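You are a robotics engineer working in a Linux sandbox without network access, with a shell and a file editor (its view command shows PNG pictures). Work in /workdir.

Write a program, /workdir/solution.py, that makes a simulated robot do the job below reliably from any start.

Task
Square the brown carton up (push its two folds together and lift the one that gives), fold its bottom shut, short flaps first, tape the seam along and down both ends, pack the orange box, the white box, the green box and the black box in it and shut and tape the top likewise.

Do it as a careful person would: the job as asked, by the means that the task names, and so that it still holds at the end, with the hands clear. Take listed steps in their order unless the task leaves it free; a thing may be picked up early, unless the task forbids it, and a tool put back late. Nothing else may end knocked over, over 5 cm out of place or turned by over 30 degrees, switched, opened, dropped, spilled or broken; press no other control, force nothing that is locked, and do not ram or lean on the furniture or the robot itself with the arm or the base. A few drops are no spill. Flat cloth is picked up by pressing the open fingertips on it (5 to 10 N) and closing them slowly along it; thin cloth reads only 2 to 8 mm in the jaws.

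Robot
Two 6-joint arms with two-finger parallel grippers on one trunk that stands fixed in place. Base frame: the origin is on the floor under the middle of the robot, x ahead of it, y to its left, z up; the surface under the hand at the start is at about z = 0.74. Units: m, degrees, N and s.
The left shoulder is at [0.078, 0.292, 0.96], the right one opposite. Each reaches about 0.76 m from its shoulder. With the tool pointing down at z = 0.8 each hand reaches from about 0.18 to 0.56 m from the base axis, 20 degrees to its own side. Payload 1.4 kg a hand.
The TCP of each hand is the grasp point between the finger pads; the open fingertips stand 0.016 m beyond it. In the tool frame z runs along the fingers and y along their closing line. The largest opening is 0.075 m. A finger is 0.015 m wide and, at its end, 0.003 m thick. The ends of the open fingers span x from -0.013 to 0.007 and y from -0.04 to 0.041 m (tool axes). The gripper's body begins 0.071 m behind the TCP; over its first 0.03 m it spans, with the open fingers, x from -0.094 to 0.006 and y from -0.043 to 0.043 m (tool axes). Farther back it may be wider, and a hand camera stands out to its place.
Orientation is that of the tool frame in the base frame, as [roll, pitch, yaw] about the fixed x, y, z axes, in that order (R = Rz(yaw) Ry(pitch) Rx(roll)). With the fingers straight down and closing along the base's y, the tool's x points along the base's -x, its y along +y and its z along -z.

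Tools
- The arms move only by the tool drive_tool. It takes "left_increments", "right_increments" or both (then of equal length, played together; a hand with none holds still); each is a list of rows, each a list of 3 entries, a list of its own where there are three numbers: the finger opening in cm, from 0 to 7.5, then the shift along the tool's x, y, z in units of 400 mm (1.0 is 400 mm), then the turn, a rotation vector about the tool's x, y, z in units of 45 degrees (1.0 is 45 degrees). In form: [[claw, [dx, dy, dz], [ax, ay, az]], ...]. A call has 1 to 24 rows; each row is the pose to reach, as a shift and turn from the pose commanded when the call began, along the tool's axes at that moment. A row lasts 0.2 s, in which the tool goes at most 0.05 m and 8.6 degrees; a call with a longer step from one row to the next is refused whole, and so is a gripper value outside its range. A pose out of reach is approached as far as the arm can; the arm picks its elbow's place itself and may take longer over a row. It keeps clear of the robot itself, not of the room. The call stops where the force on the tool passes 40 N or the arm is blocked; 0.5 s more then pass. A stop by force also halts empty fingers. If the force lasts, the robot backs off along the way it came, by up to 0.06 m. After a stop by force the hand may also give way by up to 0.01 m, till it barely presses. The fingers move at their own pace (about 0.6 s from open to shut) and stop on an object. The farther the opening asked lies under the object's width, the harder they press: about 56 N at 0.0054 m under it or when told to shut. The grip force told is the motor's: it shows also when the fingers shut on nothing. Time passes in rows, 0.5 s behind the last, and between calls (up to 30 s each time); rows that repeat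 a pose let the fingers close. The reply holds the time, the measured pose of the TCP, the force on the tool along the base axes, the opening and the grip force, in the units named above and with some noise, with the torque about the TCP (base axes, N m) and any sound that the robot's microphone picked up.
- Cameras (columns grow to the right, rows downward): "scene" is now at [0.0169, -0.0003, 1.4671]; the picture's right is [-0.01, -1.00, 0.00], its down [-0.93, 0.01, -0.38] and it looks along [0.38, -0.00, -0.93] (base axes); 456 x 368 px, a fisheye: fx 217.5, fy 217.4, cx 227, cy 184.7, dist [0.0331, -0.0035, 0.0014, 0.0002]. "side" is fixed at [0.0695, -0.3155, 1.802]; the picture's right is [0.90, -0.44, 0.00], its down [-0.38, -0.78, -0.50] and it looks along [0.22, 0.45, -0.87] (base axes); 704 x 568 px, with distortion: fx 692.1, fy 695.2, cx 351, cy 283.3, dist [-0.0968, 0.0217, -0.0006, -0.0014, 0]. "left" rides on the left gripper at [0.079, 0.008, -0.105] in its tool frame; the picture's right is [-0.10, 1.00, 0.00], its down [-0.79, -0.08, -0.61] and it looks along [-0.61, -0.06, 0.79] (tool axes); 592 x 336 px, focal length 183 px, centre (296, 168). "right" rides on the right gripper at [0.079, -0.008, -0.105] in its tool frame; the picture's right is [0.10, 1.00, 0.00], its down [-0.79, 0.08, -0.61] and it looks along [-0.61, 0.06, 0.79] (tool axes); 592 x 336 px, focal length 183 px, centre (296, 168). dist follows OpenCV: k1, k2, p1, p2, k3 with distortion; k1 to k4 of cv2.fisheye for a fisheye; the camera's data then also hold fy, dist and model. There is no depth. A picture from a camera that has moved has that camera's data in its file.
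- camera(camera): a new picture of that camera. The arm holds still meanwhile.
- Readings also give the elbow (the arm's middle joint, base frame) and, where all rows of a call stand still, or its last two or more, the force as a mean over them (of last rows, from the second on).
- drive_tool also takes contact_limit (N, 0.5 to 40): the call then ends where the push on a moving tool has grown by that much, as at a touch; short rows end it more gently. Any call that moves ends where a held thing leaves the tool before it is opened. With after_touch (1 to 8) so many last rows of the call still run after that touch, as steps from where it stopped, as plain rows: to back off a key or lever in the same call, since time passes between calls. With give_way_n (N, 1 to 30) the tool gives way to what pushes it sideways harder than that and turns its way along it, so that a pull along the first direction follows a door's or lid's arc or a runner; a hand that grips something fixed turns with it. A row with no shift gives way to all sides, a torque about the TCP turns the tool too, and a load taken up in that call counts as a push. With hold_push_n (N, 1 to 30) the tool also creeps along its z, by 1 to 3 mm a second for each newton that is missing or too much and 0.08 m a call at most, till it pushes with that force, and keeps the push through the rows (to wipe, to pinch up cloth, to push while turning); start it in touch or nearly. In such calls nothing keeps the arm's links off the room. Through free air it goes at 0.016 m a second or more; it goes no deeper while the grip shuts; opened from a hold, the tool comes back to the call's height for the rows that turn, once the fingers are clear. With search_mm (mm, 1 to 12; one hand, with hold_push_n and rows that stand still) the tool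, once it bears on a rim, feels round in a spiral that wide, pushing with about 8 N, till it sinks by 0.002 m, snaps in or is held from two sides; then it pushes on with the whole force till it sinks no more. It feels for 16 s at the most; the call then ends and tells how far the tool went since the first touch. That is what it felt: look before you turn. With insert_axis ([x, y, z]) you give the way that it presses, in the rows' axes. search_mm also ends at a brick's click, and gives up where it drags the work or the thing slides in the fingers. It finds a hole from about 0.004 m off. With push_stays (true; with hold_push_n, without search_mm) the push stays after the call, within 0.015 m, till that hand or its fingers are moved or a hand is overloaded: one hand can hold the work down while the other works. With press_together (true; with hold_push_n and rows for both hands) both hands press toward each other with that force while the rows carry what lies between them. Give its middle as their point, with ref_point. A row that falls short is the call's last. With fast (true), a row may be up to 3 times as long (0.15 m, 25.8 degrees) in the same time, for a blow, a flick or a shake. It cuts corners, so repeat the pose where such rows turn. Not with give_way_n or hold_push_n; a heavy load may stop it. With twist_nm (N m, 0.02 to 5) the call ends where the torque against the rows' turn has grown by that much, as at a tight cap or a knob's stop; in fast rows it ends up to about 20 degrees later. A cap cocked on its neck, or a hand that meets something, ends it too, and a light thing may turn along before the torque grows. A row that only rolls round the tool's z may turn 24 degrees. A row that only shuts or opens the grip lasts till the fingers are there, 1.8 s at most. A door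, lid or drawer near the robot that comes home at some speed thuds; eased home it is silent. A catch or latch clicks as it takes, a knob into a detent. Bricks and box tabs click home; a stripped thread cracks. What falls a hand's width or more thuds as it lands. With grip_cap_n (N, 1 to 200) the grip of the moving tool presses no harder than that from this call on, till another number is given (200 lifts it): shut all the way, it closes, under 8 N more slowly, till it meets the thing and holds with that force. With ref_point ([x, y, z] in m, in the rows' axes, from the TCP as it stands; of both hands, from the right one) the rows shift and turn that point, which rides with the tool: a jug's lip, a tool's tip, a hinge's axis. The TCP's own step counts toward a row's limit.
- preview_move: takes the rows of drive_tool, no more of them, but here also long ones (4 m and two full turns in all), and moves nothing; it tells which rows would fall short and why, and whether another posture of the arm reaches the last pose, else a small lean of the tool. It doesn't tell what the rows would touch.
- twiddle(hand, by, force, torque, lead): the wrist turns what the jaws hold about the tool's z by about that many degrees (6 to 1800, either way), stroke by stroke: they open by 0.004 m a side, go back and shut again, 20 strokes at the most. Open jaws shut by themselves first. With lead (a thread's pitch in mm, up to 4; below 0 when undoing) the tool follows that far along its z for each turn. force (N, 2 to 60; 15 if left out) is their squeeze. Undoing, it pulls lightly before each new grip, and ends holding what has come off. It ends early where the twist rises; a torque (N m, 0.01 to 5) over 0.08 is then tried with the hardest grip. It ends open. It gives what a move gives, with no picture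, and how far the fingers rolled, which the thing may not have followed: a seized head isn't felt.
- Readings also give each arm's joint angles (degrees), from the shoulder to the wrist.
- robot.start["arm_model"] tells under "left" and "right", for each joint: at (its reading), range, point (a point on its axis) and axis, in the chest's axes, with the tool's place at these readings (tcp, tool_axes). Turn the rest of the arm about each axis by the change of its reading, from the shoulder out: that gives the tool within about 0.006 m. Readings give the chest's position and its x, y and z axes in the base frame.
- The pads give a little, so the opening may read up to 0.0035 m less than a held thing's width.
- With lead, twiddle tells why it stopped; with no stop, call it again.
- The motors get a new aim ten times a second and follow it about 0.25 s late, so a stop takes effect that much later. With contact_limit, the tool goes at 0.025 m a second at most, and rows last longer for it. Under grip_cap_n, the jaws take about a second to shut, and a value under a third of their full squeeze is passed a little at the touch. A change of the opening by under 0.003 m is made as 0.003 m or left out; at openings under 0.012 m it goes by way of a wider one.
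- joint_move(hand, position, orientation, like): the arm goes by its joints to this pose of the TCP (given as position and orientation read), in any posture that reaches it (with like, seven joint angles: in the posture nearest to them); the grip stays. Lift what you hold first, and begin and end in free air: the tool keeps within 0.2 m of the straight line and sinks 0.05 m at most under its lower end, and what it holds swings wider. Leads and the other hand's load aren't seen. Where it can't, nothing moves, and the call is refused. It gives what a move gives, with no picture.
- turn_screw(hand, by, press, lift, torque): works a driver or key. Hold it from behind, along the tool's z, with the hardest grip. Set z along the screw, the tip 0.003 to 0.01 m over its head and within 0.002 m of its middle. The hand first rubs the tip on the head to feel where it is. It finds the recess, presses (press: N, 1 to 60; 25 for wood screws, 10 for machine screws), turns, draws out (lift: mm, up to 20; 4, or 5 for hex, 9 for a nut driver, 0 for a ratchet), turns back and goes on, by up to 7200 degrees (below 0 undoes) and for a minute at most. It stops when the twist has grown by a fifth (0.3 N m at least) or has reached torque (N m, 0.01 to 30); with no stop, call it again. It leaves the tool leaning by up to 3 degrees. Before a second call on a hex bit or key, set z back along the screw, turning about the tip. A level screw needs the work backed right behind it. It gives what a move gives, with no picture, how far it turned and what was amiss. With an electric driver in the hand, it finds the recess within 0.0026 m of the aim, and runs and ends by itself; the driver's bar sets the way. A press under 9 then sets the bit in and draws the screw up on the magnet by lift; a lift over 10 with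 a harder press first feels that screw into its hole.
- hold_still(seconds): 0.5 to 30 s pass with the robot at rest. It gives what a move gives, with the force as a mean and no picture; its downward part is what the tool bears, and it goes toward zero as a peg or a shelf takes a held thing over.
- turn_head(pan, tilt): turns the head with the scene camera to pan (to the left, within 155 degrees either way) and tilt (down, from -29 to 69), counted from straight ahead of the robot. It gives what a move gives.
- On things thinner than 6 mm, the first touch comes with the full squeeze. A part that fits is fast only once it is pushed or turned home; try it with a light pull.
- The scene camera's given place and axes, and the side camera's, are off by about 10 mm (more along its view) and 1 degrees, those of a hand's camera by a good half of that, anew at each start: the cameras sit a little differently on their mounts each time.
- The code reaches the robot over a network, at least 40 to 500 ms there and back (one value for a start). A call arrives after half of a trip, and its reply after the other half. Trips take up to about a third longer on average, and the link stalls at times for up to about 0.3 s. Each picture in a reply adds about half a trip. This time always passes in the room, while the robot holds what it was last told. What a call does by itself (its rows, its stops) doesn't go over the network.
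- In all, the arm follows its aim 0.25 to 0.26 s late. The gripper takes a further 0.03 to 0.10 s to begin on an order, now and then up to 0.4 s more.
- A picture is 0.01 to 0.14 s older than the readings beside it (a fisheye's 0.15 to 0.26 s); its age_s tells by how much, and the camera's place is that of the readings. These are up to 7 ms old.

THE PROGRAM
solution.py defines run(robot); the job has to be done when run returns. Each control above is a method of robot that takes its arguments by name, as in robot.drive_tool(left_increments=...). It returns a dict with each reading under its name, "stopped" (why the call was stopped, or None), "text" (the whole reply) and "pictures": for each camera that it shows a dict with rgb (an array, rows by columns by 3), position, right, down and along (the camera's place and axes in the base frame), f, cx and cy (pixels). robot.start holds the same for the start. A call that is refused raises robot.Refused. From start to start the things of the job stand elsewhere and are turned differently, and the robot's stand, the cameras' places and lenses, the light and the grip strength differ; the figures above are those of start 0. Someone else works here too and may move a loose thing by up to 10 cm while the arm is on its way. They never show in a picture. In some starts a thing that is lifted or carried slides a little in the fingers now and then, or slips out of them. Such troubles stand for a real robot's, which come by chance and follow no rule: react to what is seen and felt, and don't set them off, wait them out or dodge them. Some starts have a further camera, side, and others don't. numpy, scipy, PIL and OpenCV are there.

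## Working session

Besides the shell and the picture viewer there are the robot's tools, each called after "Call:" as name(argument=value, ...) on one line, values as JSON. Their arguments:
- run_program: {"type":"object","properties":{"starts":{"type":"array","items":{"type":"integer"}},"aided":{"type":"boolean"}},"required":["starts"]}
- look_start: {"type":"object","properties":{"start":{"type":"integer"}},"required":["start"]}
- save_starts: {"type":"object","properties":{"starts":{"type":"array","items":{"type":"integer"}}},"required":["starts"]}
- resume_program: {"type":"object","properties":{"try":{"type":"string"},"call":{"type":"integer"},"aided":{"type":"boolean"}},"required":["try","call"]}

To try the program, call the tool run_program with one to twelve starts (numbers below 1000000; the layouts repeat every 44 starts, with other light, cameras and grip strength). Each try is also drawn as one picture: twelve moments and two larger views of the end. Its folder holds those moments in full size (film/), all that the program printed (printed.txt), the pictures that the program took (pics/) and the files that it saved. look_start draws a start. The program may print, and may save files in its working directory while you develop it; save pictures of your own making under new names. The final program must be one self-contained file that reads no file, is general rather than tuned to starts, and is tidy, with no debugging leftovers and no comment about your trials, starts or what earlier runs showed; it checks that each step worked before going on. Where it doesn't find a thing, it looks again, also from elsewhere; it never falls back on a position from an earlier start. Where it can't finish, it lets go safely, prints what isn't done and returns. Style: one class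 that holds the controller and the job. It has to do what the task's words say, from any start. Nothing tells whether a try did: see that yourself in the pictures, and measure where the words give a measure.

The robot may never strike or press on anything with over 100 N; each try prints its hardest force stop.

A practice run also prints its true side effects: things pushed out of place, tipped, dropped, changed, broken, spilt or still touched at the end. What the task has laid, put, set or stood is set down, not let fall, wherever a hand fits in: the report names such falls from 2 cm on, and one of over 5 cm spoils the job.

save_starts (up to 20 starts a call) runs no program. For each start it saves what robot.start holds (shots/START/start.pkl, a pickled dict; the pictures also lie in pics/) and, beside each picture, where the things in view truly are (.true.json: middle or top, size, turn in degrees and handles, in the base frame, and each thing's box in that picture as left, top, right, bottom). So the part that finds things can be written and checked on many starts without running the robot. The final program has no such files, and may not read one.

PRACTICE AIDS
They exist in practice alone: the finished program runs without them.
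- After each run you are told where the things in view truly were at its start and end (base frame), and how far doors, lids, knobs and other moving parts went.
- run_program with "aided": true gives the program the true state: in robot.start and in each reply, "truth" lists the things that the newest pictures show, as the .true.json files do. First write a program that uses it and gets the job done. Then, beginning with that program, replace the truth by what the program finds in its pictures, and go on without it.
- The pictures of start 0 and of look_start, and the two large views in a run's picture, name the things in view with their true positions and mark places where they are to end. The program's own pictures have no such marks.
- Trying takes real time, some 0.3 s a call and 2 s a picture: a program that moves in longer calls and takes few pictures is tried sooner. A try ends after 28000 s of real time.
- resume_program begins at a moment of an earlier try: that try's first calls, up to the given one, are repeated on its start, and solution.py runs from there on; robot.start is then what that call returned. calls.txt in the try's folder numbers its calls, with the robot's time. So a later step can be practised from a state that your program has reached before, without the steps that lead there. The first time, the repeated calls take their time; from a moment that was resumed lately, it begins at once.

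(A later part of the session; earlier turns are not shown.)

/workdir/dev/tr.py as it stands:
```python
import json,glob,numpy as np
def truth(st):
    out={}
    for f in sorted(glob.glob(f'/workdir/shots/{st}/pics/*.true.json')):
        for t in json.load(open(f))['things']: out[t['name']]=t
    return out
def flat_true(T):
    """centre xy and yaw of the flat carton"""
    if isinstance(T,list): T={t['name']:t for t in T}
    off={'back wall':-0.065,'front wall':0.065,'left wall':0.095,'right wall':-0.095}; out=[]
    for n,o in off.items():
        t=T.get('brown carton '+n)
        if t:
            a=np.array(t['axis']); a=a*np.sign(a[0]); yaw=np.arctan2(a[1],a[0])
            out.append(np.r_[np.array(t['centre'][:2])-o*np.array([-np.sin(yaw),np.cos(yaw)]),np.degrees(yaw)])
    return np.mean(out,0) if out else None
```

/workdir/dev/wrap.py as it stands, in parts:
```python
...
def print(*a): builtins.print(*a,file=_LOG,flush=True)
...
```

```bash
cd /workdir && cat src/d_makeup.py
```

```text
    # ---- Squaring the carton up and standing it on end ----

    def at_fold(self, hand, flat, inset, height, force=(0, 0), lean=25, along=0, roll=0):
        """The aim for shut fingers at their side of the flat carton; the force is given inward and upward."""
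        frame, side = rot(Z, flat[2]), SIDE[hand]
        point = vec(*flat[:2], self.floor[hand] + height) + frame @ (along, side * (HALF_FLAT - inset), 0)
        return self.poke(hand, point, facing(hand, lean, 0, flat[2], roll),
                         frame @ (0, -side * force[0], force[1]), tip_on)

    def sole(self, hand):
        """The height of the lowest corner of the shut fingers."""
        position, axes = self.pose(hand)
        return position[2] - tip_on(0 * Z, axes)[0][2]

    def flank(self, flat, heights, **style):
        """Sets the shut fingers down beside the folds, feels for the table and takes them to some heights over it."""
        def beside(gap, height=None):
            return {hand: self.at_fold(hand, flat, -gap, height or heights[hand], **style) for hand in HANDS}
        self.floor = dict.fromkeys(HANDS, TABLE)
        self.swing(**beside(0.018, 0.1))
        self.move(**beside(0.018, 0.04), hold=1)
        self.confirm_carton()
        self.settle(**beside(0.018, 0.016), tries=1)
        self.move(**beside(0.018, -0.008), step=0.004, hold=2)
        touched = {hand: self.sole(hand) + 0.001 for hand in HANDS}
        self.floor = dict(touched)
        for gap in (0.018, 0.013, 0.009, 0.006):
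            self.move(**beside(gap), hold=1)
            errors = {hand: touched[hand] + heights[hand] - self.sole(hand) for hand in HANDS}
            self.floor = {hand: self.floor[hand] + 0.7 * errors[hand] for hand in HANDS}

    def shift_flat(self, flat, goal):
        """Slides the flat carton to another (x, y, yaw) between the fingertips."""
        nearest = flat[0] - HALF_FLAT * abs(np.sin(np.radians(flat[2])))
        style = dict(lean=15, along=0.085 if nearest < 0.29 else 0)

        def stage(place, inset, force, height=0.002):
            return {hand: self.at_fold(hand, place, inset, height, (force, 0), **style) for hand in HANDS}
        self.flank(flat, dict.fromkeys(HANDS, 0.002), **style)
        self.follow([stage(flat, 0, 2), stage(flat, 0, 7)], step=0.004, hold=1)
        self.follow([stage(place, 0, 7) for place in np.linspace(flat, goal, 7)[1:]], step=0.012, hold=1)
        self.follow([stage(goal, 0, 0), stage(goal, -0.012, 0, 0.004)], step=0.006)
        self.follow([stage(goal, -0.02, 0, 0.1)])

    def open_flat(self, flat):
        """Pushes the folds together and leads the right one up, over and back to square."""
        def left(force, lean=25):
            return self.at_fold(LEFT, flat, -0.003, 0.002, (force, -0.15 * force), lean)

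        def right(angle, force):
            cos, sin = np.cos(np.radians(angle)), np.sin(np.radians(angle))
            out = np.interp(angle, (30, 90, 145), (WIDTH, 0.118, 0.108))
            if angle < 90:
                return self.at_fold(RIGHT, flat, WIDTH * (1 - cos), 0.002 + WIDTH * (sin - 1) + out,
                                    (force, force * WIDTH * sin / (LENGTH + WIDTH * cos)))
            return self.at_fold(RIGHT, flat, WIDTH - 0.002 - out * cos, 0.002 + out * sin, (force * sin, force * cos))

        def lifted(force, height=0.035):
            return self.at_fold(RIGHT, flat, -0.002, height, (force, force * (height - 0.005) / 0.32))

        self.flank(flat, {LEFT: 0.002, RIGHT: 0.005})
        self.move([left(1), left(8)], [lifted(1, 0.005), lifted(8, 0.005)], step=0.006, hold=1)
        with contextlib.suppress(Stopped):
            for forces in ((8, 12), (16, 20), (23, 27)):
                self.move([left(force) for force in forces], [lifted(force) for force in forces], step=0.008, hold=2)
        arc = ((17, 12, 25), (22, 8, 25), (35, 6, 28), (45, 4, 31), (60, 3, 35))
        self.follow([{LEFT: left(force, lean), RIGHT: right(angle, force)} for angle, force, lean in arc], step=0.01, hold=1)
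        if np.linalg.norm(self.tip(LEFT) - self.tip(RIGHT)) > 0.305:
            self.move(left(4), [right(angle, 4) for angle in (40, 20, 3)], step=0.01)
            raise Failure('the carton did not open')
        self.move([left(3, 40)], [right(angle, 3) for angle in (75, 90, 100, 110)], step=0.01, hold=1)
        self.move([self.at_fold(LEFT, flat, -0.05, 0.05, lean=40), self.at_fold(LEFT, flat, -0.09, 0.2)], step=0.03)
        for angle in (120, 128, 133, 137, 141):
            self.move(right=right(angle, 3), step=0.008, hold=2)
            if angle > 130 and np.linalg.norm(self.force(RIGHT)) > 12:
                break
        self.wait(20)
        self.move(right=[self.at_fold(RIGHT, flat, WIDTH - 0.002 - 0.097 * np.cos(angle), 0.002 + 0.097 * np.sin(angle))
                         for angle in np.radians(range(135, 69, -13))], step=0.01)
        self.move(right=self.at_fold(RIGHT, flat, 0.06, 0.2))

    def square_up(self):
        """Brings the flat carton to the middle, clear of the gun, and opens it into a tube."""
        for _ in range(3):
            flat = self.find_flat()
            goal = vec(np.clip(flat[0], 0.35, 0.43), self.gun_place[1] - 0.375, 0)
            if np.all(np.abs(flat - goal) < (0.02, 0.025, 8)):
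                self.open_flat(flat)
                self.park(*HANDS)
                self.find_tube()
                self.flat = None
                return
            self.shift_flat(flat, goal)
            self.park(*HANDS)
        raise Failure('the flat carton could not be brought to the middle')

    def find_tube(self):
        """The (x, y, yaw) of the opened carton, which either lies on its side or stands on its flaps."""
        return self.seek_carton('opened carton', [functools.partial(lying, fold=90), on_flaps],
                                ((*self.spot[:2], 0), 0.14, 36), ((*self.spot[:2], 0), 0.24, 90))

    def find_carton(self, stance, *states):
        """The (centre, axes) of the carton standing on_flaps or upright, with its upper flaps in one of some states."""
        shapes = [functools.partial(stance, upper=flaps) for flaps in states]
        x, y, yaw = self.seek_carton('standing carton', shapes, (self.spot, 0.14, 36), (self.spot, 0.24, 90))
        return frame_of(self.solids, yaw)

    def place_carton(self, stance, *states):
        """The same, after bringing the carton to its spot if it stands too far off that."""
        for _ in range(4):
            centre, frame = self.find_carton(stance, *states)
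            place = vec(*centre[:2], bearing(frame[:, 0]))
            if np.all(np.abs(place - self.spot) < (0.022, 0.022, 6)):
                return centre, frame
            crosswise = vec(0, 0, 90 * round((place[2] - 8) / 90))
            self.slide_carton(place - crosswise, self.spot - crosswise, LENGTH if crosswise.any() else WIDTH,
                              centre[2] - TABLE + 0.025)
        raise Failure('the carton could not be brought to its spot')

    def slide_carton(self, start, goal, width, height):
        """Takes the carton by two opposite walls from one (x, y, yaw) toward another, just clear of the mat."""
        start, goal = vec(*start, width), vec(*goal[:2], np.clip(goal[2], -45, 61), width)
        along = np.clip(0.35 - start[0] + width / 2 * abs(np.sin(np.radians(start[2]))), 0, 0.03)
        self.pinch(start, along, height)
        self.follow([self.at_walls(place, along, height + 0.012, force=5) for place in np.linspace(start, goal, 5)]
                    + [self.at_walls(goal, along, height - 0.002, force=5)], step=0.008, hold=1)
        self.unpinch(goal)

    def flap_hold(self, yaw, tilt):
        """The right hand's axes on the right long flap of a carton whose seam has some yaw."""
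        return facing(RIGHT, 20, tilt, yaw - 90, -90)

    def stand_up(self):
        """Lifts the lying tube by its upper bottom flap, so that it hangs bottom up, and stands it on its spot."""
        (x, y, yaw), spot = self.find_tube(), self.spot
        if self.shape is on_flaps:
            return
        if not 0.33 < x < 0.47 or yaw > 15:
            self.slide_carton((x, y, yaw), (0.39, spot[1], 0), LENGTH, 0.07)
            x, y, yaw = self.find_tube()
        frame = rot(Z, yaw)
        grasp = vec(x, y, TABLE + 0.006 + WIDTH) + frame @ (0.025 - HINGES[0] - FLAP, -0.01, 0)
        axes = self.flap_hold(yaw + 90, 50)
        before = grasp - 0.03 * axes[:, 2]
        self.swing(right=(before + 0.07 * Z, axes, OPEN))
        self.move(right=(before, axes), step=0.02, hold=1)
        self.confirm_carton()
        self.move(right=(grasp, axes), step=0.02, hold=1)
        rise = frame @ (0.01, 0, 0.034)
        self.move(right=[(grasp + rise * share, axes, OPEN * (1 - share)) for share in np.arange(1, 7) / 6], hold=3)
        if self.opening(RIGHT) < 0.002:
            raise Failure('the flap was missed')
        start, end = (grasp + rise) * (1, 1, 0), vec(*spot[:2], 0) + rot(Z, spot[2]) @ (0.012, -WIDTH / 2 - 0.003, 0)
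        way = ((0, 0, 0.965, 45), (0.15, 0, 1.0, 30), (0.45, 0.2, 1.005, 12), (0.85, 0.7, 0.99, -3), (1, 1, 0.975, -9))
        self.move(right=[(start + (end - start) * share + height * Z, self.flap_hold(np.interp(turn, (0, 1), (yaw + 90, spot[2])), tilt))
                         for share, turn, height, tilt in way], step=0.02, hold=1)
        self.move(right=(end + 0.954 * Z, self.flap_hold(spot[2], -9)), step=0.004, hold=2)
        self.grip(RIGHT, 4)
        self.move(right=self.shifted(RIGHT, -0.07 * self.aim[RIGHT][1][:, 2]))
        self.park(RIGHT)
        self.find_carton(on_flaps, ALL_UP)

    def at_walls(self, walls, x, z, gap=0, force=0, twists=(0, 0)):
        """The aims for both hands' shut fingers on two opposite walls, given by their (x, y, yaw, distance)."""
        frame = rot(Z, walls[2])
        return {hand: self.poke(hand, vec(*walls[:2], TABLE) + frame @ (x, side * (walls[3] / 2 + 0.008 + gap), z),
                                rot(frame[:, 1], twist) @ facing(hand, 42, 15, np.clip(walls[2], -20, 30) + 20 * side),
                                frame @ (0, -side * force, 0.06 * force))
                for (hand, side), twist in zip(SIDE.items(), twists)}

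    def pinch(self, walls, x, z):
        """Takes the carton between the fingertips, some way along its walls and over the table."""
        self.swing(**self.at_walls(walls, x, 0.2, 0.04))
        self.move(**self.at_walls(walls, x, z, 0.025), hold=1)
        self.confirm_carton()
        self.settle(**self.at_walls(walls, x, z, 0.008))
        self.follow([self.at_walls(walls, x, z, force=force) for force in (1, 5)], step=0.004, hold=1)

    def unpinch(self, walls):
        x, _, z = ((self.tip(LEFT) + self.tip(RIGHT)) / 2 - (*walls[:2], TABLE)) @ rot(Z, walls[2])
        self.follow([self.at_walls(walls, x, z + rise, gap, force) for rise, gap, force in
                     ((-0.001, 0, 1), (0, 0.012, 0), (0.02, 0.04, 0))], step=0.008)
        self.follow([self.at_walls(walls, x, 0.22, 0.05)])
        self.park(*HANDS)

    def find_stance(self):
        """Tells how the carton with its taped bottom stands: on_flaps, on_end or upright."""
        def find(view):
            (place, score), (_, on_end_score) = (fit_carton(view, stance, self.spot, 0.18, 36) for stance in (upright, on_end))
            if max(score, on_end_score) < 0.7:
                return None
            if on_end_score > score - 0.15:
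                return on_end
            return on_flaps if tape_cover(view, frame_of(on_flaps(*place), place[2]), SEAM) > 0.6 else upright
        return self.seek('standing carton', find)

    def roll_over(self, stance):
        """Pinches the long walls off centre, lifts till the carton swings round, and rolls it onto its bottom."""
        back, inward, half = 0.024, 0.034, LENGTH / 2 + CARD
        radius = np.hypot(half + back, inward + HINGES[0] + CARD / 2)
        x, z = (-back, HINGES[0] + FLAP - inward) if stance is on_flaps else (-inward, half + back)
        centre, frame = self.find_carton(stance, SHUT if stance is on_flaps else ALL_UP)
        start, walls = vec(*centre[:2], bearing(frame[:, 0]), WIDTH), vec(*self.spot, WIDTH)
        self.pinch(start, x, z)
        for share in (0.35, 0.65, 1):
            self.follow([self.at_walls(start, x + 0.02 * share, z + (radius + 0.035 - z) * share, force=5)], step=0.01, hold=1)
        # Twisting the fingertips against each other frees the carton from their friction.
        self.follow([self.at_walls(walls, -half - 0.005, radius + 0.035, force=5, twists=twists)
                     for twists in ((0, 0), (-12, 24), (24, -12), (24, 24))], step=0.015, hold=8)

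        def rolled(angles):
            return [self.at_walls(walls, radius * np.sin(np.radians(angle)) - half, radius * np.cos(np.radians(angle)),
                                  force=5, twists=[np.interp(angle, (20, 45), (24, 0))] * 2) for angle in angles]
        self.follow([self.at_walls(walls, -half - 0.005, radius + 0.01, force=5, twists=(24, 24)),
                     *rolled(range(15, 44, 7))], step=0.008)
        with contextlib.suppress(Stopped):
            self.follow(rolled(range(48, 69, 5)), step=0.003, contact_limit=10)
        self.unpinch(walls)

    def turn_over(self):
        if (stance := self.find_stance()) is not upright:
            self.roll_over(stance)
            if self.find_stance() is not upright:
                raise Failure('the carton did not turn over')

    # ---- Flaps ----

    def at_flap(self, hand, carton, wall, angle, axes, force=0, out=0.05, off=0.003, along=0, across=0):
        """The aim for a fingertip that presses on the outside of an upper flap, folded in by an angle."""
        centre, frame = carton
        normal = frame @ rot(Z, 90 * wall) @ -Y
        hinge = centre + normal * ((WIDTH, LENGTH)[wall % 2] + CARD) / 2 + HINGES[wall] * Z
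        fold = rot(np.cross(Z, normal), -angle)
        point = hinge + fold @ (out * Z + off * normal) + along * frame[:, wall % 2]
        return self.poke(hand, point, axes, across * frame[:, 1] - force * fold @ normal)

    def at_short_flap(self, hand, carton, angle, force=0, out=None, **where):
        """The left hand works on the far short flap and the right one on the near one, their pushes head on."""
        wall, leans, roll = (1, (25, 15, -2), 0) if hand == LEFT else (3, (28, 18, 1), -10)
        axes = facing(hand, np.interp(angle, (100, 135, 165), leans), 12.5, bearing(-carton[1][:, 1]), roll)
        out = out or np.interp(angle, (100, 135), (0.05, 0.04))
        return self.at_flap(hand, carton, wall, angle, axes, force, out, along=0.02, **where)

    def at_long_flap(self, hand, carton, angle, force=0, out=0.048, off=0.004, **where):
        wall, tilt, skew = (2, np.interp(angle, (10, 60), (15, 6)), 0) if hand == LEFT else (0, 15, -10)
        axes = facing(hand, np.interp(angle, (10, 90), (65, 42)), tilt, bearing(carton[1][:, 0]) + skew)
        return self.at_flap(hand, carton, wall, angle, axes, force, out, off, 0.008, **where)

    def push_short_flaps(self, stage, seconds):
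        """Folds both short flaps at once through stage(angle, force), and holds them at the end."""
        self.swing(**stage(0, out=0.11, off=0.035))
        self.move(**stage(0, off=0.02), hold=1)
        self.confirm_carton()
        self.settle(**stage(0, off=0.009))
        self.follow([stage(angle, np.interp(angle, (0, 25, 120, 165), (0, 2.5, 2.5, 4.5))) for angle in range(0, 166, 15)],
                    step=0.007, hold=1)
        self.wait(seconds)

    def true_up(self):
        """Pushes the standing tube's sharp corners together till it is square; tells where it then stands."""
        def stage(gap, z=0.01):
            return {hand: self.poke(hand, centre + frame @ (side * (LENGTH / 2 + CARD + gap), -side * across, z),
                                    facing(hand, 32, 12, bearing(-frame[:, 1]), -35 * (hand == RIGHT)), -0.5 * side * frame[:, 0],
                                    functools.partial(tip_on, normal=side * frame[:, 0])) for hand, side in SIDE.items()}
        for depth in (0.003, 0.005, 0.007, 0.009):
            centre, frame = self.place_carton(on_flaps, ALL_UP, HALF_IN, SHORT_IN)
            if abs(self.skew) < 4.5:
                return centre, frame
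            across = 0.05 * np.sign(self.skew)
            self.swing(**stage(0.035, 0.15))
            self.move(**stage(0.025), hold=1)
            self.confirm_carton()
            self.settle(**stage(0.016))
            self.move(**stage(-depth), step=0.003, hold=1)
            self.follow([stage(0.025), stage(0.035, 0.15)], step=0.02)
            self.park(*HANDS)
        raise Failure('the carton stays out of square')

    def fold_short_flaps(self):
        """Folds both short bottom flaps in, and far enough down that they stay level."""
        carton = self.true_up()

        def stage(*push, **where):
            return {hand: self.at_short_flap(hand, carton, *push, **where) for hand in HANDS}
        self.push_short_flaps(stage, 3)
        self.follow([stage(angle) for angle in range(150, 59, -15)], step=0.012)
        self.move(**stage(60, out=0.07, off=0.09))
        self.park(*HANDS)

    def reach_long_flaps(self, carton, *hands):
        def stage(**where):
            return {hand: self.at_long_flap(hand, carton, 0, **where) for hand in hands}
        self.swing(**stage(out=0.13, off=0.05))
        self.move(**stage(off=0.035), hold=1)
        if hands == HANDS:
            self.confirm_carton()
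        self.settle(**stage(off=0.018), tolerance=0.002)

    def push_long_flap(self, hand, carton, steadying):
        """Folds a long flap flat; steadying(across) aims the other hand, which takes up the sideways push."""
        for group in (((-10, 0), (0, 1), (10, 4), (20, 6)), ((30, 6), (45, 5)), ((60, 5), (75, 5), (90, 5))):
            self.follow([{hand: self.at_long_flap(hand, carton, angle, force, 0.05),
                          OTHER[hand]: steadying(force * np.cos(np.radians(angle)))} for angle, force in group],
                        step=0.006, hold=1)
            if np.linalg.norm(self.pose(hand)[0] - self.at_long_flap(hand, carton, group[-1][0], 0, 0.05)[0]) > 0.02:
                raise Failure('a long flap did not fold')

    def fold_long_flaps(self, carton, steadying, retreat):
        """Folds the left long flap while the right hand steadies the carton, holds it down, and folds the right one."""
        def holding(rise, across=0):
            return self.at_long_flap(LEFT, carton, 90, 12, 0.05, 0.004 + rise, across=-across)
        self.push_long_flap(LEFT, carton, steadying)
        rise = self.bear_down(LEFT, holding, 14)
        self.move(right=retreat, step=0.012)
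        self.reach_long_flaps(carton, RIGHT)
        self.push_long_flap(RIGHT, carton, functools.partial(holding, rise))
        self.wait(8)
        self.follow([{hand: self.at_long_flap(hand, carton, angle) for hand in HANDS} for angle in (90, 75, 60, 45, 30)],
                    step=0.01)
        self.move(**{hand: self.at_long_flap(hand, carton, 30, out=0.09, off=0.05) for hand in HANDS})
        self.park(*HANDS)

    def fold_bottom(self):
        self.fold_short_flaps()
        carton = self.place_carton(on_flaps, SHORT_IN)
        self.reach_long_flaps(carton, *HANDS)
        self.fold_long_flaps(carton, lambda across: self.at_long_flap(RIGHT, carton, 3.5 * across - 8, across, 0.038),
                             self.at_long_flap(RIGHT, carton, 0, off=0.035))

    def fold_top(self):
        """The boxes stop the near short flap from taking a set, so the right hand holds it down for the first long flap."""
        carton = self.place_carton(upright, ALL_UP, HALF_IN, (0, 95, 0, 60))
        far = functools.partial(self.at_short_flap, LEFT, carton)

        def near(angle, force=0, **where):
            axes = facing(RIGHT, 0, np.interp(angle, (30, 90), (45, 32)), bearing(carton[1][:, 0]) + 12)
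            return self.at_flap(RIGHT, carton, 3, min(angle, 95), axes, force, along=-0.022, **where)

        def holding(rise, across=0):
            return near(95, 10, off=0.003 + rise, across=across)
        self.push_short_flaps(lambda *push, **where: {LEFT: far(*push, **where), RIGHT: near(*push, **where)}, 4)
        self.move([far(angle) for angle in range(150, 59, -15)], step=0.012)
        self.move(far(60, out=0.07, off=0.09))
        rise = self.bear_down(RIGHT, holding, 16)
        self.reach_long_flaps(carton, LEFT)
        self.fold_long_flaps(carton, functools.partial(holding, rise),
                             [near(95), near(90, off=0.03), near(90, out=0.02, off=0.11)])
```

```bash
cd /workdir && cat dev/brief.sh dev/hist.py | head -40; sed -n '/^#1[5-9][0-9] \|^#2[0-5][0-9] /p' runs/081_start8/log.txt | cut -c1-200 | head -50
```

```text
#!/bin/bash
# brief.sh run-prefix : only the unusual lines of the logs
for d in /workdir/runs/$1${3-*}; do echo "--- $(basename $d) $(tail -1 $d/calls.txt | cut -c1-40)"; python3 - $d/log.txt ${2:-230} <<'P'
import sys,re
L=open(sys.argv[1],errors='replace').read().split('\n'); out=[]; i=0
for i,l in enumerate(L):
    m=re.match(r'   carton \[(.*)\] ([\d.]+)',l)
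    if m:
        grp=[float(x.group(2)) for k in range(max(i-1,0),min(i+2,len(L))) if (x:=re.match(r'   carton \[(.*)\] ([\d.]+)',L[k]))]
        if max(grp)>0.72 and (abs(float(m.group(1).split()[-1]))<4 or float(m.group(2))<max(grp)): continue
    m=re.match(r'   confirm \[(.*)\] \[(.*)\]',l)
    if m:
        a,b=map(int,m.group(2).split())
        if b>0.65*a and max(abs(float(x)) for x in m.group(1).split())<4: continue
    m=re.match(r'   gun \w+ \[(.*?)\]',l)
    if m and max(abs(float(x)) for x in m.group(1).split())<8: continue
    if re.match(r'== MARK|   pick.*True|   gunfit|   tape|   cover 1.00|   in carton|#\d+ (long|short)|   cut [0-4] |   turn|   bear|   calib|$',l): continue
    print(l[:int(sys.argv[2])])
P
done
# hist.py run start from to : truth of carton joints per call
import sys,json,glob,numpy as np
d=glob.glob('/workdir/runs/%03d_start%s'%(int(sys.argv[1]),sys.argv[2]))[0]; last=None
for l in open(d+'/calls.jsonl'):
    x=json.loads(l); r=x['r']
    if not int(sys.argv[3])<=x['n']<=int(sys.argv[4]): continue
    T={t['name']:t for t in r.get('truth',[])} if r.get('truth') else {}
    s=' '.join(sorted(f"{k[13:].replace(' flap','').replace(' bottom','B').replace(' top','T')}={t['now']:.0f}" for k,t in T.items() if 'now' in t and abs(t['now'])>1.5 and 'left wall' not in k and 'back wall' not in k))
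    c=T.get('brown carton',{})
    f=lambda h:'%s%s F%s'%(h[0],np.round(r[h+'_position'],3).tolist(),np.round(r.get(h+'_mean force',r[h+'_contact_force'])).astype(int).tolist()) if h+'_position' in r else ''
    if x['name']!='camera': print(x['n'],x['name'][:5],'t%.0f'%r.get('clock',0),f('left'),f('right'),s,c.get('centre',''),c.get('yaw',''),c.get('tilt',''))
#256 FAILED lined | the black box is out of reach | line_boxes_up
#256  l[0.177 0.511 0.991] F[ 1. -0. -1.] r[ 0.164 -0.527  0.997] F[-0. -0. -1.]    
```

```bash
cd /workdir && cat dev/wrap.py | head -120; cat dev/off.py
```

```text
# ---- dev wrapper ----
import builtins,pickle,base64,json,time,traceback
np.set_printoptions(precision=4,suppress=True,linewidth=220)
_LOG=open('log.txt','w')
def print(*a): builtins.print(*a,file=_LOG,flush=True)
RESUME=None
V=vec; _S=[]
def _logged(name,fmt):
    f=globals()[name]
    def g(*a,**k):
        r=f(*a,**k); t=fmt(r,*a,**k)
        if t: print('  ',t)
        return r
    globals()[name]=g
_logged('fit_carton',lambda r,v,sh,*a:'carton %s %.2f %s'%(r[0].round(3),r[1],getattr(sh,'keywords','')))
_logged('tape_cover',lambda r,*a:'cover %.2f'%r)
_logged('fit_outline',lambda r,b,x0,sp,c,*a:'calib %s'%r[1].sum(0) if len(x0)>9 else 'confirm %s %s'%((r[0]*(1000,1000,1)).round(),r[1][0]) if b.__name__=='moved' else 'gunfit %s %s'%(r[0].round(3),r[1][0]) if c=='red' else '')
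class Proxy:
    def __init__(p,robot):
        p.robot=robot; p.n=RESUME['n'] if RESUME else 0; p.f=open('states.pkl','wb'); p.Refused=robot.Refused; p.start=robot.start
        p.truth={}; p.note(robot.start); p.owner=None; p.j=open('calls.jsonl','w')
        if 'left_position' not in p.start: p.start=robot.hold_still(seconds=0.5); p.n+=1; p.note(p.start)
    def note(p,r):
        if r.get('truth'): p.truth={t['name']:t for t in r['truth']}
    def dump(p,step=None):
        pickle.dump({'n':p.n,'step':step,'vars':{k:(v.__name__ if callable(v) else v) for k,v in vars(p.owner).items() if k not in('robot','reading','views','shape')}},p.f); p.f.flush()
    def __getattr__(p,name):
        def call(**kw):
            p.n+=1
            r=getattr(p.robot,name)(**kw); p.note(r)
            p.j.write(json.dumps({'n':p.n,'name':name,'r':{k:v for k,v in r.items() if k not in('pictures','text')}},default=str)+'\n'); p.j.flush()
            if r.get('stopped'): print('#%d STOPPED'%p.n,r['stopped'][:110])
            for k in r:
                if 'out of reach' in k or (k=='heard' and set(r[k].split(', '))-{'rip','snap'}): print('#%d'%p.n,k[:25],str(r[k])[:150])
            return r
        return call
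class Dev(CartonPacker):
    def __init__(s,robot):
        super().__init__(Proxy(robot)); s.robot.owner=s; s.views=[]; s.trace=[]; s.done=0; _S.append(s)
        if RESUME: vars(s).update({k:globals()[v] if k in('taped','gun_shape') and v else v for k,v in RESUME['vars'].items()}); s.row=[next((b for b in s.boxes.values() if np.array_equal(b,r)),r) for r in s.row]
    def T(s,name): return s.robot.truth.get(name)
    def mark(s,name):
        s.robot.dump(name); print('== MARK',name,'call',s.robot.n,'t=%.0f'%s.reading['clock'])
    def steps(s):
        def wrap_(i,name,f):
            def g():
                try: f()
                except Exception as e:
                    s.flush(); print('#%d FAILED'%s.robot.n,name,'|',str(e)[:90],'|','<'.join(x.name for x in traceback.extract_tb(e.__traceback__)[:0:-1])); s.show(); s.robot.dump('fail'); raise
                s.done=i+1; s.mark(name)
            return g
        names='calibrated stock lined squared stood bottom tape1 over orange white green black top tape2 home'.split()
        all_=[(n,wrap_(i,n,f)) for i,(n,(_,f)) in enumerate(zip(names,super().steps()))]
        return all_[s.done:names.index(globals().get('LAST','home'))+1]
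    def play(s,rows,**kw):
        for h in rows:
            bad=min(min(*(q-RANGES[:,0]),*(RANGES[:,1]-q)) for q,c in rows[h])
            if bad<-1: print('!! joint limit',h,round(bad,1),[q.round() for q,c in rows[h] if min(*(q-RANGES[:,0]),*(RANGES[:,1]-q))==bad][0],'<'.join(x.name for x in traceback.extract_stack()[-2:-5:-1]))
        try: super().play(rows,**kw)
        finally: s.robot.dump()
    def look(s,c):
        if c=='side':
            try: s.robot.camera(camera=c); s.robot.dump()
            except s.robot.Refused: pass
            return
        v=super().look(c); s.robot.dump()
        s.views.append(dict(v,rgb=v['rgb'].astype(np.uint8),n=s.robot.n,truth=dict(s.robot.truth),why=[x.name for x in traceback.extract_stack()[-8:-1]])); return v
    def draw(s,carton,*a,**k):
        try: return super().draw(carton,*a,**k)
        finally: h=str(s.reading.get('heard')); s.trace.append('%d,%d,%d/%d,%d'%(*(s.roller(carton)*1000).round(),*(s.force(LEFT)@carton[1]).round()[::2])+'*'*('rip' in h)+'!'*('snap' in h))
    def flush(s):
        if s.trace: print('   tape',' '.join(s.trace)); s.trace=[]
    def cut_tape(s,c): s.trace.append('press %.1f'%s.press); s.flush(); s.mark('down'); n=s.robot.n; super().cut_tape(c); print('   cut',s.robot.n-n-2,s.heard)
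    def start_tape(s,c): s.gun_show(); s.mark('held'); super().start_tape(c)
    def plan_shift(s,goal):
        r=super().plan_shift(goal); print('   shift',s.gun_place.round(3),'->',goal.round(3),'cost %.2f'%r[0],'hold',[i for i,h in enumerate(s.SHIFTING_HOLDS) if h is r[1]],len(r[2])); return r
    def pick_box(s,c,h,box,*hold): r=super().pick_box(c,h,box,*hold); print('   pick',c,h,np.round(hold,3),s.opening(h),r); return r
    def nudge_box(s,st): print('   turn' if len(st[0])==1 else '   DRAW',*st[0]); super().nudge_box(st)
    def bring_back(s,*a): print('   BRING BACK'); super().bring_back(*a)
    def right_gun(s): print('   RIGHT GUN'); super().right_gun(); s.mark('righted')
    def see_slip(s): s.gun_show(); return super().see_slip()
    def stow_box(s,carton,b): super().stow_box(carton,b); b[2] or s.inside(carton)
    def push_home(s,carton,*a): s.inside(carton); super().push_home(carton,*a); s.inside(carton)
    def inside(s,carton):
        c,F=carton
        if s.robot.truth: s.look(RIGHT); print('   in carton',*[(n,(((V(*t['centre'])-c*(1,1,0))@F-(0,0,0.757))*1000).round().astype(int).tolist(),round(wrap(t['yaw']-bearing(F[:,1]),180)),t['tilt']) for n in BOXES if (t:=s.T(n+' box')) and t['centre'][1]>-0.2])
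    def push_long_flap(s,*a): super().push_long_flap(*a); s.show('long')
    def bear_down(s,h,*a): r=super().bear_down(h,*a); print('   bear',h,round(r*1000,1),s.force(h).round()); return r
    def push_short_flaps(s,*a): super().push_short_flaps(*a); s.show('short',())
    def gun_show(s,h=LEFT):
        g=s.T('red tape gun'); p,R=s.pose(h); G=R@s.gun_hold[1].T; p=p-G@s.gun_hold[0]
        if g: print('   gun',h,((V(*g['centre'])-p)@G*1000).round(),((V(*g['handles'][0])-p)@G*1000+(93,17,0)).round() if 'handles' in g else '')
    def find_box(s,c,v,*a):
        r=super().find_box(c,v,*a); t=s.box_show(c,v,r,1) if r is not None else 'unseen %s %s'%(c,v['camera'])
        if t: print('  ',t)
        return r
    def box_show(s,c,v,p,sc):
        t=s.T(c+' box')
        if t:
            e=V(*(p[:2]-t['centre'][:2])*1000,wrap(p[2]-t['yaw'],180))
            if np.abs(e).max()>9 or sc<0.55: return 'see %s %s %s %.2f %s'%(c,v['camera'],e.round(),sc,'tilt %s'%t['tilt'] if t['tilt'] else '')
        elif sc<0.55: return 'see %s %s %s %.2f'%(c,v['camera'],p.round(3),sc)
    def show(s,t='',hands=HANDS):
        c=s.T('brown carton') or {}
        if c or hands: print('#%d'%s.robot.n,t,*[f"{h[0]}{s.tip(h).round(3)} F{s.force(h).round()}" for h in hands],' '.join(sorted(f"{x['name'][13:].replace(' flap','').replace(' bottom','B').replace(' top','T')}={x['now']:.0f}" for x in s.robot.truth.values() if 'now' in x and abs(x['now'])>2 and 'left wall' not in x['name'] and 'back wall' not in x['name'])),c.get('centre',''),c.get('yaw',''),c.get('tilt',''))
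def main(b): b.run()
def run(robot):
    global RESUME
    for t,x in RESUMES:
        if abs(robot.start.get('clock',-9)-t)<0.3: RESUME=pickle.loads(base64.b64decode(x))
    assert RESUME or robot.start.get('clock',9)<1, robot.start.get('clock')
    b=Dev(robot)
    try: main(b)
    except BaseException: print(traceback.format_exc()[-900:])
    finally:
        b.robot.dump('end'); pickle.dump(b.views,open('views.pkl','wb'))
# offline: exec the sources
import glob,pickle,sys,json
sys.path.insert(0,'/workdir/dev')
exec(''.join(open(f).read() for f in sorted(glob.glob('/workdir/src/[a-y]_*.py'))))
np.set_printoptions(precision=4,suppress=True,linewidth=220)
from tr import truth,flat_true
def save(p,im): cv2.imwrite(p,np.ascontiguousarray(np.clip(im,0,255).astype(np.uint8)[:,:,::-1]))
class Fake:
    def __init__(s,st): s.start=pickle.load(open(f'/workdir/shots/{st}/start.pkl','rb'))
    def camera(s,camera): return s.start
def rundir(n): return glob.glob('/workdir/runs/'+('%03d_start%d'%n if isinstance(n,tuple) else f'{int(n):03d}_*'))[0]
def views(n):
    vs=pickle.load(open(rundir(n)+'/views.pkl','rb'))
    for v in vs: v['rgb']=balanced(v['rgb']); v.setdefault('placard',FAR_AWAY)
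    return vs
def state(n,call=None):
    f=open(rundir(n)+'/states.pkl','rb'); got=None
    try:
        while True:
            x=pickle.load(f)
            if call is None or x['n']==call or x['step']==call: got=x
    except EOFError: pass
    b=CartonPacker(Fake(int(rundir(n).split('start')[1])%44)); vars(b).update(got['vars']); return b
def draw(view,solids,k=2,colour=None,reach=3):
    im=view['rgb'].copy(); im[view['clear']==0]=im[view['clear']==0]*0.6+(60,0,60)
    im=cv2.resize(im,None,fx=k,fy=k,interpolation=cv2.INTER_CUBIC)
    if solids:
        w,n=outline(view,solids); px=project(view,w@np.concatenate(solids))
        off=find_edges(view,px,n,colour,reach) if colour and len(px) else np.zeros(len(px))
        for p,o in zip(px,off):
            cv2.circle(im,tuple(np.rint(((p+0.5)*k-0.5)*8).astype(int)),8,(255,255,0) if abs(o)<1.2 else (255,0,0),-1,shift=3)
    return im
def tile(ims,c):
    h=max(i.shape[0] for i in ims); w=max(i.shape[1] for i in ims); r=-(-len(ims)//c); W=np.zeros((r*h,c*w,3),np.float32)
    for k,i in enumerate(ims): W[k//c*h:k//c*h+i.shape[0],k%c*w:k%c*w+i.shape[1]]=i
    return W
def remask(b,v):
    if v['camera'] in HANDS:
        h=v['camera']; sol=[block((0.1, y, 0.86), (0.16, y + 0.1, 0.9)) for y in np.arange(-0.4, 0.35, 0.1)]+[placed(s,*forward(h,v['joints'])) for s in hand_solids(0.075)[:3]]
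    else: sol=[block((0.1, y, 0.86), (0.16, y + 0.1, 0.9)) for y in np.arange(-0.4, 0.35, 0.1)]
    v['clear']=v['clear']&(255-cv2.dilate(shadow(v,sol),np.ones((9,9),np.uint8)))

def cviews(r):
    b=state(r); return b,[b.corrected(v,b.arm_errors.get(v['camera']),b.mount_errors[v['camera']]) for v in views(r)]
def unfold(carton,vnear,vlid,vfar,k=1):
    c,F=carton; ys=np.arange(0.075,-0.075,-0.001/k); e,t=LENGTH/2+CARD,HINGES[0]+CARD/2; out=[]
    for v,pts in ((vnear,[(-e,z) for z in np.arange(-0.05,t,0.001/k)]),(vlid,[(x,t) for x in np.arange(-e,e,0.001/k)]),(vfar,[(e,z) for z in np.arange(t,-0.05,-0.001/k)])):
        P=np.array([[(x,y,z) for x,z in pts] for y in ys]); out+=[sample(v['rgb'],project(v,placed(P,c,F))),np.zeros((len(ys),2,3),np.float32)]
    return np.hstack(out)
```

```bash
cd /workdir && head -40 runs/081_start8/log.txt | cut -c1-160; echo; head -30 runs/081_start22/log.txt | cut -c1-160
cat > dev/bh.py <<'E'
# bh.py run start from to colour : box history
import sys,json,glob,numpy as np
d=glob.glob('/workdir/runs/%03d_start%s'%(int(sys.argv[1]),sys.argv[2]))[0]
for l in open(d+'/calls.jsonl'):
    x=json.loads(l); r=x['r']
    if not int(sys.argv[3])<=x['n']<=int(sys.argv[4]): continue
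    T={t['name']:t for t in r.get('truth',[])} if r.get('truth') else {}
    c=T.get(sys.argv[5],{})
    f=lambda h:'%s%s F%s w%.0f'%(h[0],np.round(r[h+'_position'],3).tolist(),np.round(r.get(h+'_mean force',r[h+'_contact_force'])).astype(int).tolist(),r[h+'_grip_width']*1000) if h+'_position' in r and (len(sys.argv)<7 or h[0] in sys.argv[6]) else ''
    print(x['n'],x['name'][:5],f('left'),f('right'),c.get('centre',''),c.get('yaw',''),c.get('tilt',''))
E
```

```text
   carton [ 0.437 -0.017  4.205  0.048] 0.89 
   carton [ 0.437 -0.017  4.195  0.04 ] 0.89 
   calib [2386 2225]
== MARK calibrated call 35 t=64
   carton [ 0.429 -0.026  4.592 -0.136] 0.93 
== MARK stock call 39 t=64
   pick orange right [40.     0.    -0.008  0.014] 0.046 True
   pick orange right [0.    0.    0.    0.014] 0.0463 True
   pick green left [28.     0.    -0.006  0.014] 0.046 True
   pick green right [0.    0.    0.    0.014] 0.0463 True
   pick white left [48.     0.    -0.01   0.018] 0.046 True
   see black scene [  6.   1. -10.] 1.00 
   pick white right [0.    0.    0.    0.014] 0.0463 True
   DRAW left right
   DRAW left right
   DRAW left right
   DRAW left right
   DRAW left right
   DRAW left right
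   DRAW left right
   DRAW left right
   DRAW left right
#256 FAILED lined | the black box is out of reach | line_boxes_up
#256  l[0.177 0.511 0.991] F[ 1. -0. -1.] r[ 0.164 -0.527  0.997] F[-0. -0. -1.]    
#269 FAILED lined | the black box is out of reach | line_boxes_up
#269  l[0.174 0.509 0.994] F[0. 2. 1.] r[ 0.161 -0.524  0.995] F[ 0. -1.  0.]    
#282 FAILED lined | the black box is out of reach | line_boxes_up
#282  l[0.174 0.509 0.993] F[0. 1. 1.] r[ 0.162 -0.525  0.996] F[-0. -2.  1.]    
#295 FAILED lined | the black box is out of reach | line_boxes_up
#295  l[0.175 0.507 0.993] F[1. 1. 1.] r[ 0.163 -0.524  0.994] F[ 0. -2.  1.]    
   see black scene [ 1.  3. 28.] 1.00 
#311 STOPPED stopped in row 7 (left hand): the arm was blocked; the commanded pose is now the measured one
#312 STOPPED stopped in row 1 (left hand): the force on the tool passed its limit at 40 N (the readings are from after the 
#312 FAILED lined | stopped in row 1 (left hand): the force on the tool passed its limit at 40 N (the readings | play<play<move<grip<move_box<line_boxes_up
#312  l[0.724 0.062 0.814] F[-32.  14.  21.] r[ 0.163 -0.523  0.995] F[-0. -1. -0.]    
#313 STOPPED stopped in row 2 (left hand): the force on the tool passed its limit at 40 N (the readings are from after the 
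#325 FAILED lined | the black box is out of reach | line_boxes_up
#325  l[0.177 0.514 0.991] F[2. 1. 1.] r[ 0.163 -0.521  0.996] F[ 0. -2. -0.]    
Stopped, as the black box is out of reach. Not done: lined, squared, stood, bottom, tape1, over, orange, white, green, black, top, tape2, home.

   carton [ 0.393 -0.058  8.151  0.284] 0.90 
   carton [ 0.393 -0.058  8.171  0.284] 0.89 
   calib [2377 2166]
== MARK calibrated call 35 t=81
   carton [ 0.4   -0.074  8.043 -0.145] 0.94 
== MARK stock call 39 t=81
   pick orange right [36.     0.    -0.007  0.014] 0.0462 True
   pick black left [20.     0.    -0.004  0.014] 0.0462 True
   pick black right [0.    0.    0.    0.014] 0.0465 True
   pick green left [52.     0.    -0.01   0.022] 0.0462 True
   pick green right [0.    0.    0.    0.014] 0.0465 True
   DRAW left right
   DRAW left right
   DRAW left right
   DRAW left right
   DRAW left right
   DRAW left right
   DRAW left right
   see white scene [31. -4.  2.] 1.00 
#216 FAILED lined | the white box is out of reach | line_boxes_up
#216  l[0.168 0.538 0.999] F[ 1.  1. -0.] r[ 0.157 -0.528  1.   ] F[ 0. -0. -1.]    
   see white scene [32. -6. -4.] 1.00 
#229 FAILED lined | the white box is out of reach | line_boxes_up
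#229  l[0.163 0.534 1.001] F[1. 2. 1.] r[ 0.153 -0.524  1.   ] F[-1. -0.  0.]    
   see white scene [30. -3. -1.] 1.00 
#242 FAILED lined | the white box is out of reach | line_boxes_up
#242  l[0.164 0.534 1.001] F[-0.  1.  0.] r[ 0.155 -0.525  0.999] F[ 0. -2.  0.]    
   see white scene [32. -7. -7.] 1.00 
#255 FAILED lined | the white box is out of reach | line_boxes_up
#255  l[0.163 0.533 1.   ] F[0. 2. 2.] r[ 0.154 -0.525  1.   ] F[-0. -2. -0.]    
```

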